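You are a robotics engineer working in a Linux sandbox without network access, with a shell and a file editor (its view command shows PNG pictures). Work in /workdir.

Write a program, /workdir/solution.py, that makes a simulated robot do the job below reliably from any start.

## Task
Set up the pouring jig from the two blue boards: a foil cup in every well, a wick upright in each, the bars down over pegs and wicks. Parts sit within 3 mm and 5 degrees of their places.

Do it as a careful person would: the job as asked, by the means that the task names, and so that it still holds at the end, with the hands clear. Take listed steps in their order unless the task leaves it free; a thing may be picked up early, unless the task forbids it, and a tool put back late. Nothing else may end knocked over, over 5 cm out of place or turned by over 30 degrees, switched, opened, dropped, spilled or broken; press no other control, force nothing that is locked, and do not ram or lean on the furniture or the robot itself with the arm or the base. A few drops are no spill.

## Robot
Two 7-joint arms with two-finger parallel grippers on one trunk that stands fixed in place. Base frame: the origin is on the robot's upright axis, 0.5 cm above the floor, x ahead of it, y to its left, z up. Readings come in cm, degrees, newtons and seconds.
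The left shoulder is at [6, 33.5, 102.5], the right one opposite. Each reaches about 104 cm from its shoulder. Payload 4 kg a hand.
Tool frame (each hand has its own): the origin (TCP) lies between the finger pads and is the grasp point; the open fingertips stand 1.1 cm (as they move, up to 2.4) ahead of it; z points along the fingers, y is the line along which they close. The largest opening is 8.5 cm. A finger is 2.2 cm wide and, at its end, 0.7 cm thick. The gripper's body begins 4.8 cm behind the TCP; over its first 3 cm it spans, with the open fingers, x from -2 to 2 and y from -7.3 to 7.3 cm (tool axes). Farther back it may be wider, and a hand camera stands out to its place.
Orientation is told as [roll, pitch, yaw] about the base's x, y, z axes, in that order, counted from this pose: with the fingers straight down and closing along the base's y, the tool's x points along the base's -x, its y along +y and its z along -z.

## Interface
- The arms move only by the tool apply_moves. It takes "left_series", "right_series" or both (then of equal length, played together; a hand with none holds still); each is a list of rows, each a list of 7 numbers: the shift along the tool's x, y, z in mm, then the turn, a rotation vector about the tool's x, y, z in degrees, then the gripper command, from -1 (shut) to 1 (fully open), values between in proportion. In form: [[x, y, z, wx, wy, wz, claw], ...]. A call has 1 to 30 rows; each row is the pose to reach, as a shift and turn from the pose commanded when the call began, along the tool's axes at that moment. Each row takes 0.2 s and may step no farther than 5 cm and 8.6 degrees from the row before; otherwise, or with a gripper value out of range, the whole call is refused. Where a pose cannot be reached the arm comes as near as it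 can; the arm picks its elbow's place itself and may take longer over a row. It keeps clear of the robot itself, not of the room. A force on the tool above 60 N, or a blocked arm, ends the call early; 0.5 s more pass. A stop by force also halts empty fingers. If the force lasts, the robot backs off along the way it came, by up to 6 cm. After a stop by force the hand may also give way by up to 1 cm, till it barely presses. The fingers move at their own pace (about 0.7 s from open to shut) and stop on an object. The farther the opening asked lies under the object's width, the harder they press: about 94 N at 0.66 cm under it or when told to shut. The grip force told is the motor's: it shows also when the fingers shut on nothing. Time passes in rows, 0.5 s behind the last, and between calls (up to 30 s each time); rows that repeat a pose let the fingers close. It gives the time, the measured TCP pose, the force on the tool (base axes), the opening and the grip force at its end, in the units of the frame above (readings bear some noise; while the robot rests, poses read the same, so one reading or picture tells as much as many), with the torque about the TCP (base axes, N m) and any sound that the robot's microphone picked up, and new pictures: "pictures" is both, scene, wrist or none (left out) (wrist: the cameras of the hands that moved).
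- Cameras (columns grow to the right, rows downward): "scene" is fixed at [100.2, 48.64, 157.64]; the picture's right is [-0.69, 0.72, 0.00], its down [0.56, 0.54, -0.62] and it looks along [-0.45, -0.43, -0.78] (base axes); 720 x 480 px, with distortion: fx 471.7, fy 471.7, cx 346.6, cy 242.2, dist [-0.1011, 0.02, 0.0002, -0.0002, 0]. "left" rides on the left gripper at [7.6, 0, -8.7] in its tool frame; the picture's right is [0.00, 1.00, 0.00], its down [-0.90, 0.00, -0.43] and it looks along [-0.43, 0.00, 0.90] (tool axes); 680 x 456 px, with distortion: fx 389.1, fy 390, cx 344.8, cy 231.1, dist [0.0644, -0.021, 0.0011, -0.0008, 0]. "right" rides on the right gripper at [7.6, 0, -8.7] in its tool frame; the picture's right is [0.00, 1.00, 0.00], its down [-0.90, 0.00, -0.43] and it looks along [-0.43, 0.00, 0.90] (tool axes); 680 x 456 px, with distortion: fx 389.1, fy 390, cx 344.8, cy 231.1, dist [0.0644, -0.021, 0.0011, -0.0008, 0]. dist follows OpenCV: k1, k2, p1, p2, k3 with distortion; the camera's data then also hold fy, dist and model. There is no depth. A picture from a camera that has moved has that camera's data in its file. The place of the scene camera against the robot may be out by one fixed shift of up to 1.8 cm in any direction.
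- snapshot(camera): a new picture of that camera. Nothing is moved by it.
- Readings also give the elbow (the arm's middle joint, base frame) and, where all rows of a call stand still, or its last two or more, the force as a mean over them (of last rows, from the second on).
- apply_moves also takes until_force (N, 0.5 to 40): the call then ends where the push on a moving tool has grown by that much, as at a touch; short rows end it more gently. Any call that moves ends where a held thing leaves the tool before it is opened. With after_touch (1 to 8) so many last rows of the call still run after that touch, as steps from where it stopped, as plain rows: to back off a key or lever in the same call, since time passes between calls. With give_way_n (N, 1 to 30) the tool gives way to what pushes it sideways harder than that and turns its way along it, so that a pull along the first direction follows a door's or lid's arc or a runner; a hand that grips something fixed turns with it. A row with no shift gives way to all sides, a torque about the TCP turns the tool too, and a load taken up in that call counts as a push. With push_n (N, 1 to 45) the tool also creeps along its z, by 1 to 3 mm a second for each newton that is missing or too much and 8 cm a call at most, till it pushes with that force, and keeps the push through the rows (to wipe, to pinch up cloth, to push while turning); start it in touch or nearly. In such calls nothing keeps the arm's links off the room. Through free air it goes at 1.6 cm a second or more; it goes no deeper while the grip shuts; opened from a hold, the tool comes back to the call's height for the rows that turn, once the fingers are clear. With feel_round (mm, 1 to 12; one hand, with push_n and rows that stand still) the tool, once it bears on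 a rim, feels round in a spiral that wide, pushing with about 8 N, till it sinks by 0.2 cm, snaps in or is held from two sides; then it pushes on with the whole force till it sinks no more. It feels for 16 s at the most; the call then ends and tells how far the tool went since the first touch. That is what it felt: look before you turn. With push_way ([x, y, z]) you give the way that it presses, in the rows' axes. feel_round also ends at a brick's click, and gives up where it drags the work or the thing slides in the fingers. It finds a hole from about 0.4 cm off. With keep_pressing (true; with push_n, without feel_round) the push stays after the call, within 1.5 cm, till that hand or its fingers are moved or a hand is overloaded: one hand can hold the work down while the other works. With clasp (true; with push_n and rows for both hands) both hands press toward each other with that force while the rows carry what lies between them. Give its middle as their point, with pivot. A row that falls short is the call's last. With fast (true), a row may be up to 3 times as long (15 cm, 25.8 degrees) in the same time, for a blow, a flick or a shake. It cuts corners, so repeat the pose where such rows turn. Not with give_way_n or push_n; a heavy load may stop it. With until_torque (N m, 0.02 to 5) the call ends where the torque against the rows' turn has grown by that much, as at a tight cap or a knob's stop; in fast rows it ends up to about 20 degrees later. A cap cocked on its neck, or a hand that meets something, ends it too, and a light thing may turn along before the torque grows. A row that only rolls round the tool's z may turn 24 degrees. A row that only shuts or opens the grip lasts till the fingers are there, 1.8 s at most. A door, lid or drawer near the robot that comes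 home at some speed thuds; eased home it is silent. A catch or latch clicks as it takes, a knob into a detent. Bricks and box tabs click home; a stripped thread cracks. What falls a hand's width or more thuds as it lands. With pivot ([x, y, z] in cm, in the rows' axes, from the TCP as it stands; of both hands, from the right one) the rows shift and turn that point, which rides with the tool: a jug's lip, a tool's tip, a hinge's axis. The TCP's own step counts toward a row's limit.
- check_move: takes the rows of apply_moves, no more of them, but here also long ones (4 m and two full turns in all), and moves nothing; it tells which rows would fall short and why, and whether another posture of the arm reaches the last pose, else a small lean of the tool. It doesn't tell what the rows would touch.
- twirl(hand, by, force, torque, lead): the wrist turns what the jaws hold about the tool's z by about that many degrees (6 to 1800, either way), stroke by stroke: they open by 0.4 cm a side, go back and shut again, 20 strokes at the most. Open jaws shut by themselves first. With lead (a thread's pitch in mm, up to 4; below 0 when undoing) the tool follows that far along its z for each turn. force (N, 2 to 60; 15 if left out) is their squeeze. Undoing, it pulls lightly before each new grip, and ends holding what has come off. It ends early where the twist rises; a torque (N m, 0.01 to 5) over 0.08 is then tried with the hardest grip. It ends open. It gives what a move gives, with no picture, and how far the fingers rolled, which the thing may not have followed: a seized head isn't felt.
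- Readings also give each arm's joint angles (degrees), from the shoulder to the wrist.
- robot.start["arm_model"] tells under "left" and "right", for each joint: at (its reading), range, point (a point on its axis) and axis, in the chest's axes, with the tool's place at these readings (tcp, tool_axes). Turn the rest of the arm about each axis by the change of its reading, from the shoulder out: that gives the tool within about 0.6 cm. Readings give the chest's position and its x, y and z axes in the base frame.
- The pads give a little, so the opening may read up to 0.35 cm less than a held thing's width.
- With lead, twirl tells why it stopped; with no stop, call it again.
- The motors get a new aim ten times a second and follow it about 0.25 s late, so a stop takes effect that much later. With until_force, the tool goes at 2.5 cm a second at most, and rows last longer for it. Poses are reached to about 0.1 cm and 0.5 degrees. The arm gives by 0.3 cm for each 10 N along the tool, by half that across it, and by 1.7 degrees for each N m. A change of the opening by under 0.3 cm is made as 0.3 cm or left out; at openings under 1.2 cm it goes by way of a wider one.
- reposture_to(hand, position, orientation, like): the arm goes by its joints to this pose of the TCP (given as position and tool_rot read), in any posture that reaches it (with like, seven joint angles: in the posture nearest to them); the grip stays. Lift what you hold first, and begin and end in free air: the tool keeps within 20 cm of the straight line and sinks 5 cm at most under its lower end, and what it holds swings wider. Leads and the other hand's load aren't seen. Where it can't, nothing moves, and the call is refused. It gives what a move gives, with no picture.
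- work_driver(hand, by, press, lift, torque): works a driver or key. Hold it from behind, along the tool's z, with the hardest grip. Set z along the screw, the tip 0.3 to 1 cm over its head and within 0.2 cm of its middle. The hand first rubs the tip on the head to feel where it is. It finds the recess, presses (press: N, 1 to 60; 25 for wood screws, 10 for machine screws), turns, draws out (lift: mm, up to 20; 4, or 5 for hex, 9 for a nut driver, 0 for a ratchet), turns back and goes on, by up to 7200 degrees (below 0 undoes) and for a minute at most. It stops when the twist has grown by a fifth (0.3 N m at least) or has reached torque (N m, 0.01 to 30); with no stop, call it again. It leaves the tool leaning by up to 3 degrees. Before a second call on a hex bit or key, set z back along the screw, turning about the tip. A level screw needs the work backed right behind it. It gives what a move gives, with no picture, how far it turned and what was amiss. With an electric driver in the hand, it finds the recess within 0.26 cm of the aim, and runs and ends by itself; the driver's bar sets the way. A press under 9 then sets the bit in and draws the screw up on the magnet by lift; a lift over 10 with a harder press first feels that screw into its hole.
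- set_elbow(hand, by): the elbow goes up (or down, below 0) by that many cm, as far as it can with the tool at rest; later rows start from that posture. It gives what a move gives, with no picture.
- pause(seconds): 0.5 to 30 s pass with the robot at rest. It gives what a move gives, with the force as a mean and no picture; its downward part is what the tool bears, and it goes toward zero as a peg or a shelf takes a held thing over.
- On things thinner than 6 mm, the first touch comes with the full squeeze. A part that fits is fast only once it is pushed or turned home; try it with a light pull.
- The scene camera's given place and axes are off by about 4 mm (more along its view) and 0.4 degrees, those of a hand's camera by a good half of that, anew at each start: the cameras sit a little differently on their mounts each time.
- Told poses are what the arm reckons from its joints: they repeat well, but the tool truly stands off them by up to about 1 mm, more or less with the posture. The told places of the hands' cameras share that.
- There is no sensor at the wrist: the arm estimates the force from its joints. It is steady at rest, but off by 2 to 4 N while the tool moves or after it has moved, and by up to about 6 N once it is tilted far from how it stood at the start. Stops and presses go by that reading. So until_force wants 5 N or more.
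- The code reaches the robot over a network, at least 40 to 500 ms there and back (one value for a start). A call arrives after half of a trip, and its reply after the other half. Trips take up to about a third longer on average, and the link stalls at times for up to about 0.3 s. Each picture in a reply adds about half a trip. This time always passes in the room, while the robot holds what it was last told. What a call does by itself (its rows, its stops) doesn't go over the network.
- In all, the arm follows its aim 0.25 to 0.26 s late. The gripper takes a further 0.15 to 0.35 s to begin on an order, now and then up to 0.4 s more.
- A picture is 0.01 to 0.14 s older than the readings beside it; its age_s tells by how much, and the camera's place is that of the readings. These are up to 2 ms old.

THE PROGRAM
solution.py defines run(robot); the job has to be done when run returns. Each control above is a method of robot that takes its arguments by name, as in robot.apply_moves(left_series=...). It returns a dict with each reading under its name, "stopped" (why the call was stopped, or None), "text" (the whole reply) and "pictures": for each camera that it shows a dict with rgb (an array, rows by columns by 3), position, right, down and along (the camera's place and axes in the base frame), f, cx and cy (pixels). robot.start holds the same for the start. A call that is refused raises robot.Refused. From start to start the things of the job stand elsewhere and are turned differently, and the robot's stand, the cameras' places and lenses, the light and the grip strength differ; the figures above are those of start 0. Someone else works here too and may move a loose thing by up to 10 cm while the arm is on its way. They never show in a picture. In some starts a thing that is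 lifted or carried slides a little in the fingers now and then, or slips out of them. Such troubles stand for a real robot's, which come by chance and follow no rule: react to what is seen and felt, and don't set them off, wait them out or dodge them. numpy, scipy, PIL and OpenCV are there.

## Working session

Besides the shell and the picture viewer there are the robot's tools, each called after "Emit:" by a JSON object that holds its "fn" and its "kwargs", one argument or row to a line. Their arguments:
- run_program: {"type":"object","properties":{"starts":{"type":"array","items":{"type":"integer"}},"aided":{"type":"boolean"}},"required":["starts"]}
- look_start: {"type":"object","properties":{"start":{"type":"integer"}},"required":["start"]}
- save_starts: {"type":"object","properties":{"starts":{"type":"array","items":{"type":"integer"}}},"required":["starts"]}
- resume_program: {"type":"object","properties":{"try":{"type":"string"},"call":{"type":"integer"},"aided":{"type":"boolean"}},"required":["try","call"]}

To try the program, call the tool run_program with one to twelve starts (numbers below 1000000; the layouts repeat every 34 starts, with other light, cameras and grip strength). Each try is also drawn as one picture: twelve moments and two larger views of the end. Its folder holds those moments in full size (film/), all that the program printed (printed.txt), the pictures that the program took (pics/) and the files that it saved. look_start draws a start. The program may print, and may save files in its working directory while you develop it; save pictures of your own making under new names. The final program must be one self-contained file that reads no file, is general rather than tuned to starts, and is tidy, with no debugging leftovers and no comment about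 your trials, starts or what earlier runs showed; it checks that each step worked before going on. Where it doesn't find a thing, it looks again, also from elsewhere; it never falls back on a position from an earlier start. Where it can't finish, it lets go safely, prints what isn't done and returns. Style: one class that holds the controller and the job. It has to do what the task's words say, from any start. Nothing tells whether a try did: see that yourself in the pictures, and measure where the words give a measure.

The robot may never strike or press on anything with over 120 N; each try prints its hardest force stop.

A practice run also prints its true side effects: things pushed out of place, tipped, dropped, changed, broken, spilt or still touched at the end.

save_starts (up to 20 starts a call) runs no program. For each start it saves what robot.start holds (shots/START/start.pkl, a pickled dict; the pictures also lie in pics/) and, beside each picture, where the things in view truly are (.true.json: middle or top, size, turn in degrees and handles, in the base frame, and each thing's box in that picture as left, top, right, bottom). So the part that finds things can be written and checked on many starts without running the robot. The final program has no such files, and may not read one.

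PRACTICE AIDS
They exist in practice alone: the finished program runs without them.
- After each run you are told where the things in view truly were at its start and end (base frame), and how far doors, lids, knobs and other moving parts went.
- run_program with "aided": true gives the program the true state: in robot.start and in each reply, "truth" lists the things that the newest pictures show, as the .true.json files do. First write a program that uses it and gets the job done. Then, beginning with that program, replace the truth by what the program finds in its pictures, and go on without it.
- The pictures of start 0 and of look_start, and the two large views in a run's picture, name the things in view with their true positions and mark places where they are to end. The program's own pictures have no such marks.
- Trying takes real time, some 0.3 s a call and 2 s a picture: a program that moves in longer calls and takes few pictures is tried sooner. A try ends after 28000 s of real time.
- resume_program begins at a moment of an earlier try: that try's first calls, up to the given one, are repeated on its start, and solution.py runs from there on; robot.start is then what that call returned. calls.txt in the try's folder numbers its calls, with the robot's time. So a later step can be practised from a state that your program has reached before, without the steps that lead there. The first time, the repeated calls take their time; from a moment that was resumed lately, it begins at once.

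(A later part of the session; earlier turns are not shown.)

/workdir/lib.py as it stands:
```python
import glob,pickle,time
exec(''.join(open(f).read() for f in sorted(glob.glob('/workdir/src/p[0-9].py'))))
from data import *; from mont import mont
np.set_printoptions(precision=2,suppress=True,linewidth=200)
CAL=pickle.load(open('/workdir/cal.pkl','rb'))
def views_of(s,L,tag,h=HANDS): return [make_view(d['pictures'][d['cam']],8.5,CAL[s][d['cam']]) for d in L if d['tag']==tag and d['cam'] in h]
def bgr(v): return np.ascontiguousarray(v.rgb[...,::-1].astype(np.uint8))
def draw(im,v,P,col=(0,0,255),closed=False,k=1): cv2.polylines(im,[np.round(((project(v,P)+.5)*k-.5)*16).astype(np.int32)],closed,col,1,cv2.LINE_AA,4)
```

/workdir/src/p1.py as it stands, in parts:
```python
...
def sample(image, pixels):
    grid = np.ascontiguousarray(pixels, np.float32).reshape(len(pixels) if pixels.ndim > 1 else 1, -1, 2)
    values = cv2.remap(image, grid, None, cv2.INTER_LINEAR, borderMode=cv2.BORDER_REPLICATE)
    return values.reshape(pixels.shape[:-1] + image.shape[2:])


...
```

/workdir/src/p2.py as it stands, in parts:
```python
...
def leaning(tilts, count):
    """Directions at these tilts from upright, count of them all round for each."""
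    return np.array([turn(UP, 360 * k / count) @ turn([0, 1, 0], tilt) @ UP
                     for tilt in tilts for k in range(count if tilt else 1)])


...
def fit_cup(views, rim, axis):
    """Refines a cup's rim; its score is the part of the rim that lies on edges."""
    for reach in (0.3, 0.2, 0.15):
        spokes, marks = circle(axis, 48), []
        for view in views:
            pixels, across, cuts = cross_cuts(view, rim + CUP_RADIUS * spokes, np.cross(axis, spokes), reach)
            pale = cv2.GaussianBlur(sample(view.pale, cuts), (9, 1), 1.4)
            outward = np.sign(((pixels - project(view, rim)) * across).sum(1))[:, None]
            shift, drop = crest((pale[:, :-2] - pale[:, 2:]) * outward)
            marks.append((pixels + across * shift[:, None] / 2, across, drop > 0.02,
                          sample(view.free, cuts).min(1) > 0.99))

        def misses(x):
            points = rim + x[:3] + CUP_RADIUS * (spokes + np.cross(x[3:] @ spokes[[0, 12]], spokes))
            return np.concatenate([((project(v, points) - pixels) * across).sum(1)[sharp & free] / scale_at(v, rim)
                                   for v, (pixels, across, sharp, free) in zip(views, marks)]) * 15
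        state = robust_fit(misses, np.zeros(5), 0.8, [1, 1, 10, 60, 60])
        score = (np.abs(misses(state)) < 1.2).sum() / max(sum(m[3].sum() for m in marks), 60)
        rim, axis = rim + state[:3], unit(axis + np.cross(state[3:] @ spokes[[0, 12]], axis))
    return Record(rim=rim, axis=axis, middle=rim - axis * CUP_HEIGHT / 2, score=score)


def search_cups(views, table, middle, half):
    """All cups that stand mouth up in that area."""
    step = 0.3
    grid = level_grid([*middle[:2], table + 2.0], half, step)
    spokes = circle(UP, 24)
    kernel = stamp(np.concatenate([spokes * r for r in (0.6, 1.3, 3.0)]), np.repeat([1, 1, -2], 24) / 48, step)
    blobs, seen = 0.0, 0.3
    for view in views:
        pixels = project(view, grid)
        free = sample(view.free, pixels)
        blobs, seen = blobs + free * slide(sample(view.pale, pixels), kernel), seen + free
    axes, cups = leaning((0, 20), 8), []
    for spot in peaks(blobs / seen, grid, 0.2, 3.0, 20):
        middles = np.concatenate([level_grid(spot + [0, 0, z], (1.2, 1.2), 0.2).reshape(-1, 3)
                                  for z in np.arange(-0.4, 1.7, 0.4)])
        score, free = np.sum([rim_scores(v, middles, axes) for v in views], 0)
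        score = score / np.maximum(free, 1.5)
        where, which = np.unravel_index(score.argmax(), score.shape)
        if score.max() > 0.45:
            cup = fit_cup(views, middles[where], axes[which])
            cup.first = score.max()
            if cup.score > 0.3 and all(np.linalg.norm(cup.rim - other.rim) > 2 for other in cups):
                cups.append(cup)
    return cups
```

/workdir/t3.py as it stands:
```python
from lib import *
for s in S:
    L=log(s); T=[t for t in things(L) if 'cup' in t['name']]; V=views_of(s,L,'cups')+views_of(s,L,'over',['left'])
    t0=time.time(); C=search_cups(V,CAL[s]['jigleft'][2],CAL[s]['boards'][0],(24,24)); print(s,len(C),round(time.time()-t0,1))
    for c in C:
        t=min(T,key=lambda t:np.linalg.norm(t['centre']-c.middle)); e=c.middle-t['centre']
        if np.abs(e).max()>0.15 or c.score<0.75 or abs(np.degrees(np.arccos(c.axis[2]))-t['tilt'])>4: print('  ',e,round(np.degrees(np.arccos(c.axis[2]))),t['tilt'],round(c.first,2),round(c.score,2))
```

View /workdir/v/r3.png

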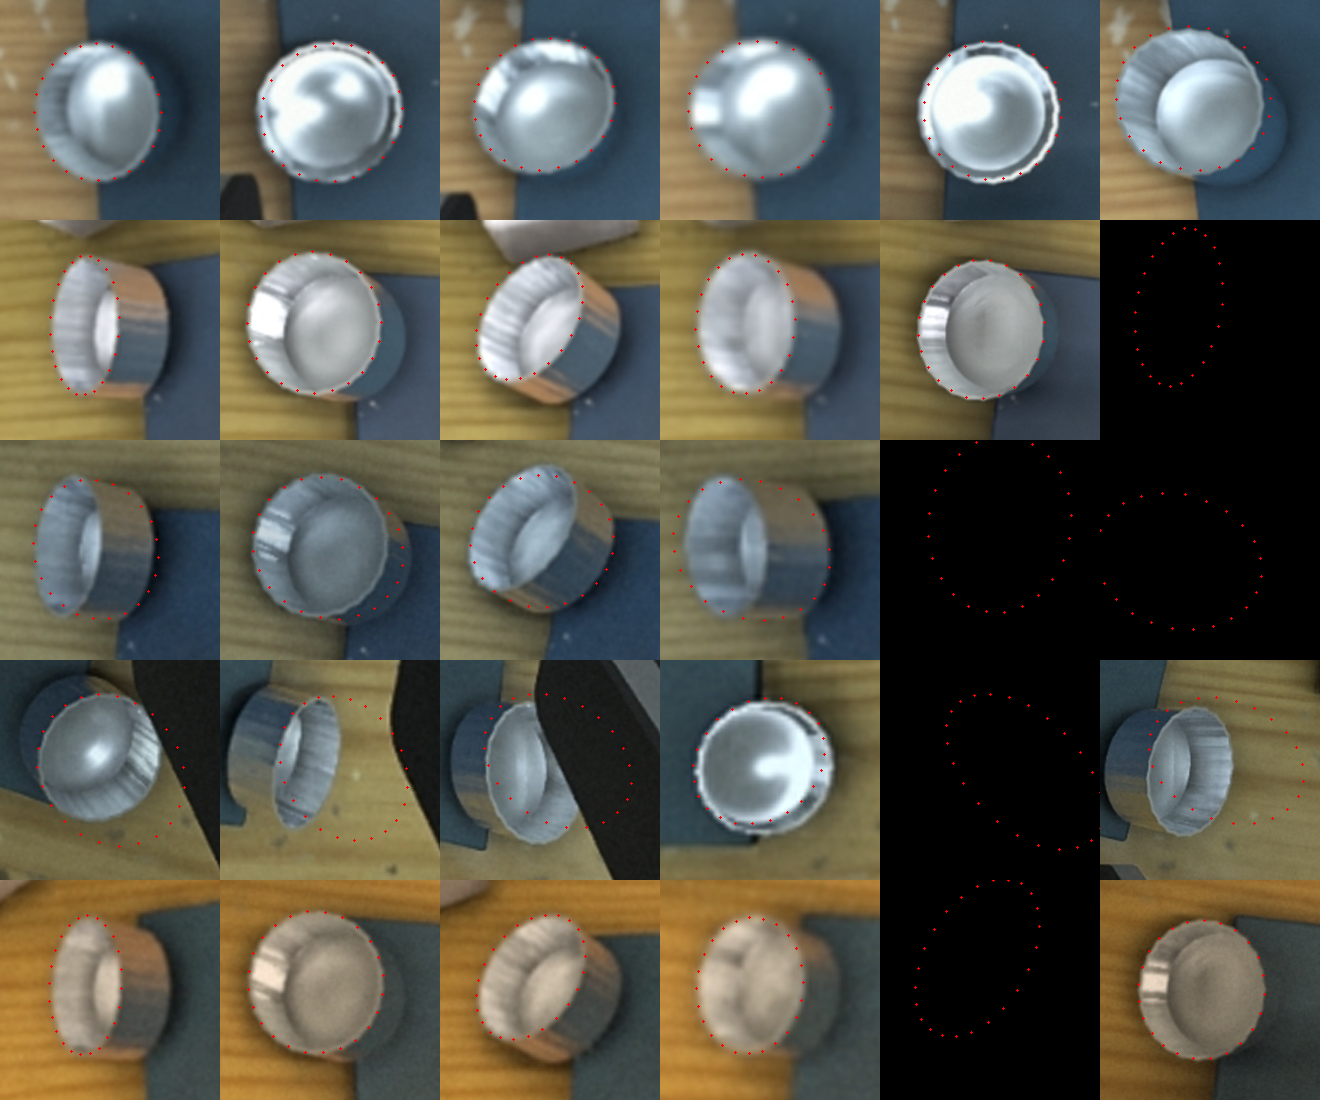

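```bash
cd /workdir && python3 - <<'E'
s=open('src/p2.py').read()
s=s.replace("pale = cv2.GaussianBlur(sample(view.pale, cuts), (9, 1), 1.4)","pale = cv2.GaussianBlur(np.exp(sample(view.pale, cuts)), (9, 1), 1.4)")
s=s.replace("drop > 0.02,","drop > 0.02 * pale.mean(1),")
s=s.replace("points = rim + x[:3] + CUP_RADIUS * (spokes + np.cross(x[3:] @ spokes[[0, 12]], spokes))","points = rim + x[:3] + (CUP_RADIUS + x[5]) * (spokes + np.cross(x[3:5] @ spokes[[0, 12]], spokes))")
s=s.replace("np.zeros(5), 0.8, [1, 1, 10, 60, 60])","np.zeros(6), 0.8, [1, 1, 10, 60, 60, 2000])")
s=s.replace("state[3:] @","state[3:5] @").replace("score=score)","score=score, r=state[5])")
s=s.replace("leaning((0, 20), 8)","leaning((0, 15, 26), 12)").replace("score.max() > 0.45","score.max() > 0.6")
open('src/p2.py','w').write(s)
E
sed -i 's/round(c.score,2))/round(c.score,2),round(c.r,2))/' t3.py; python3 t3.py
```

```text
35 10 2.1
   [-0.23 -0.07  0.12] 2 0 0.98 0.88 0.02
   [-0.16 -0.06 -0.13] 3 0 0.97 0.84 0.02
   [-0.13 -0.16  0.34] 1 0 0.96 0.85 0.03
   [ 5.77  4.97 -0.33] 45 27 0.61 0.44 0.09
   [ 1.74 10.04  1.22] 18 0 0.7 0.45 0.0
   [-0.06 -0.04  0.04] 24 24 0.85 0.67 -0.0
   [-0.21 -0.18  0.19] 27 27 0.94 0.79 0.01
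   [-0.19 -0.   -0.05] 16 16 0.94 0.8 0.04
   [-0.2  -0.03 -0.08] 1 0 0.99 0.79 0.03
   [ 1.58 11.74  0.24] 28 0 0.62 0.37 -0.01
40 10 1.8
   [ 0.02 -0.16  0.35] 12 0 0.91 0.93 0.05
   [12.08 -0.06 -0.07] 18 16 0.65 0.54 -0.01
   [13.54  6.95 -0.63] 7 16 0.63 0.4 0.0
45 10 1.7
   [13.41 -0.14  1.11] 34 15 0.68 0.42 0.02
   [12.76  6.86  0.97] 35 15 0.65 0.47 -0.01
48 11 1.6
   [14.57  1.53 -1.15] 36 25 0.73 0.38 0.02
   [-0.37 -0.76 -0.52] 42 24 0.84 0.89 0.04
   [12.71  7.58  1.69] 37 25 0.69 0.54 -0.01
   [13.29  3.33 -0.21] 29 25 0.66 0.37 0.01
53 9 1.6
   [15.82 13.25  0.12] 22 0 0.61 0.42 -0.01
55 9 1.7
   [ 0.2  -0.09 -0.11] 1 0 0.99 1.0 0.05
   [17.11  9.3   0.64] 37 18 0.61 0.38 0.0
60 11 1.8
   [-0.59 -0.03 -0.91] 26 14 0.91 0.8 0.03
   [13.83  3.03 -0.75] 22 25 0.75 0.48 0.02
   [13.   10.26 -0.25] 23 25 0.71 0.51 0.02
   [13.02  4.98 -0.12] 21 25 0.62 0.35 0.0
63 12 1.8
   [-0.16  0.02 -0.13] 1 0 1.0 0.83 0.02
   [-0.17 -0.05 -0.22] 15 16 1.0 0.76 0.02
   [-0.16 -0.02 -0.04] 3 0 1.0 0.83 0.02
   [-0.15 -0.04 -0.09] 1 0 1.0 0.82 0.01
   [-0.22  0.03 -0.09] 2 0 1.0 0.85 0.03
   [-0.15 -0.1  -0.13] 2 0 0.99 0.86 0.05
   [11.38 10.27 -1.15] 16 16 0.72 0.34 -0.02
   [16.74 10.78  0.36] 34 0 0.69 0.31 -0.02
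   [10.05 11.55  0.77] 20 16 0.63 0.35 -0.0
   [  3.6  -15.68  -0.4 ] 15 0 0.6 0.4 0.01
67 10 2.0
   [ 9.13 15.6   1.32] 16 20 0.67 0.42 -0.02
   [10.84  9.42  1.42] 28 20 0.66 0.35 -0.0
47 9 1.6
   [0.78 6.18 0.11] 8 20 0.66 0.37 0.05
   [ 0.11 -0.07  0.17] 3 0 0.8 0.8 0.0
```

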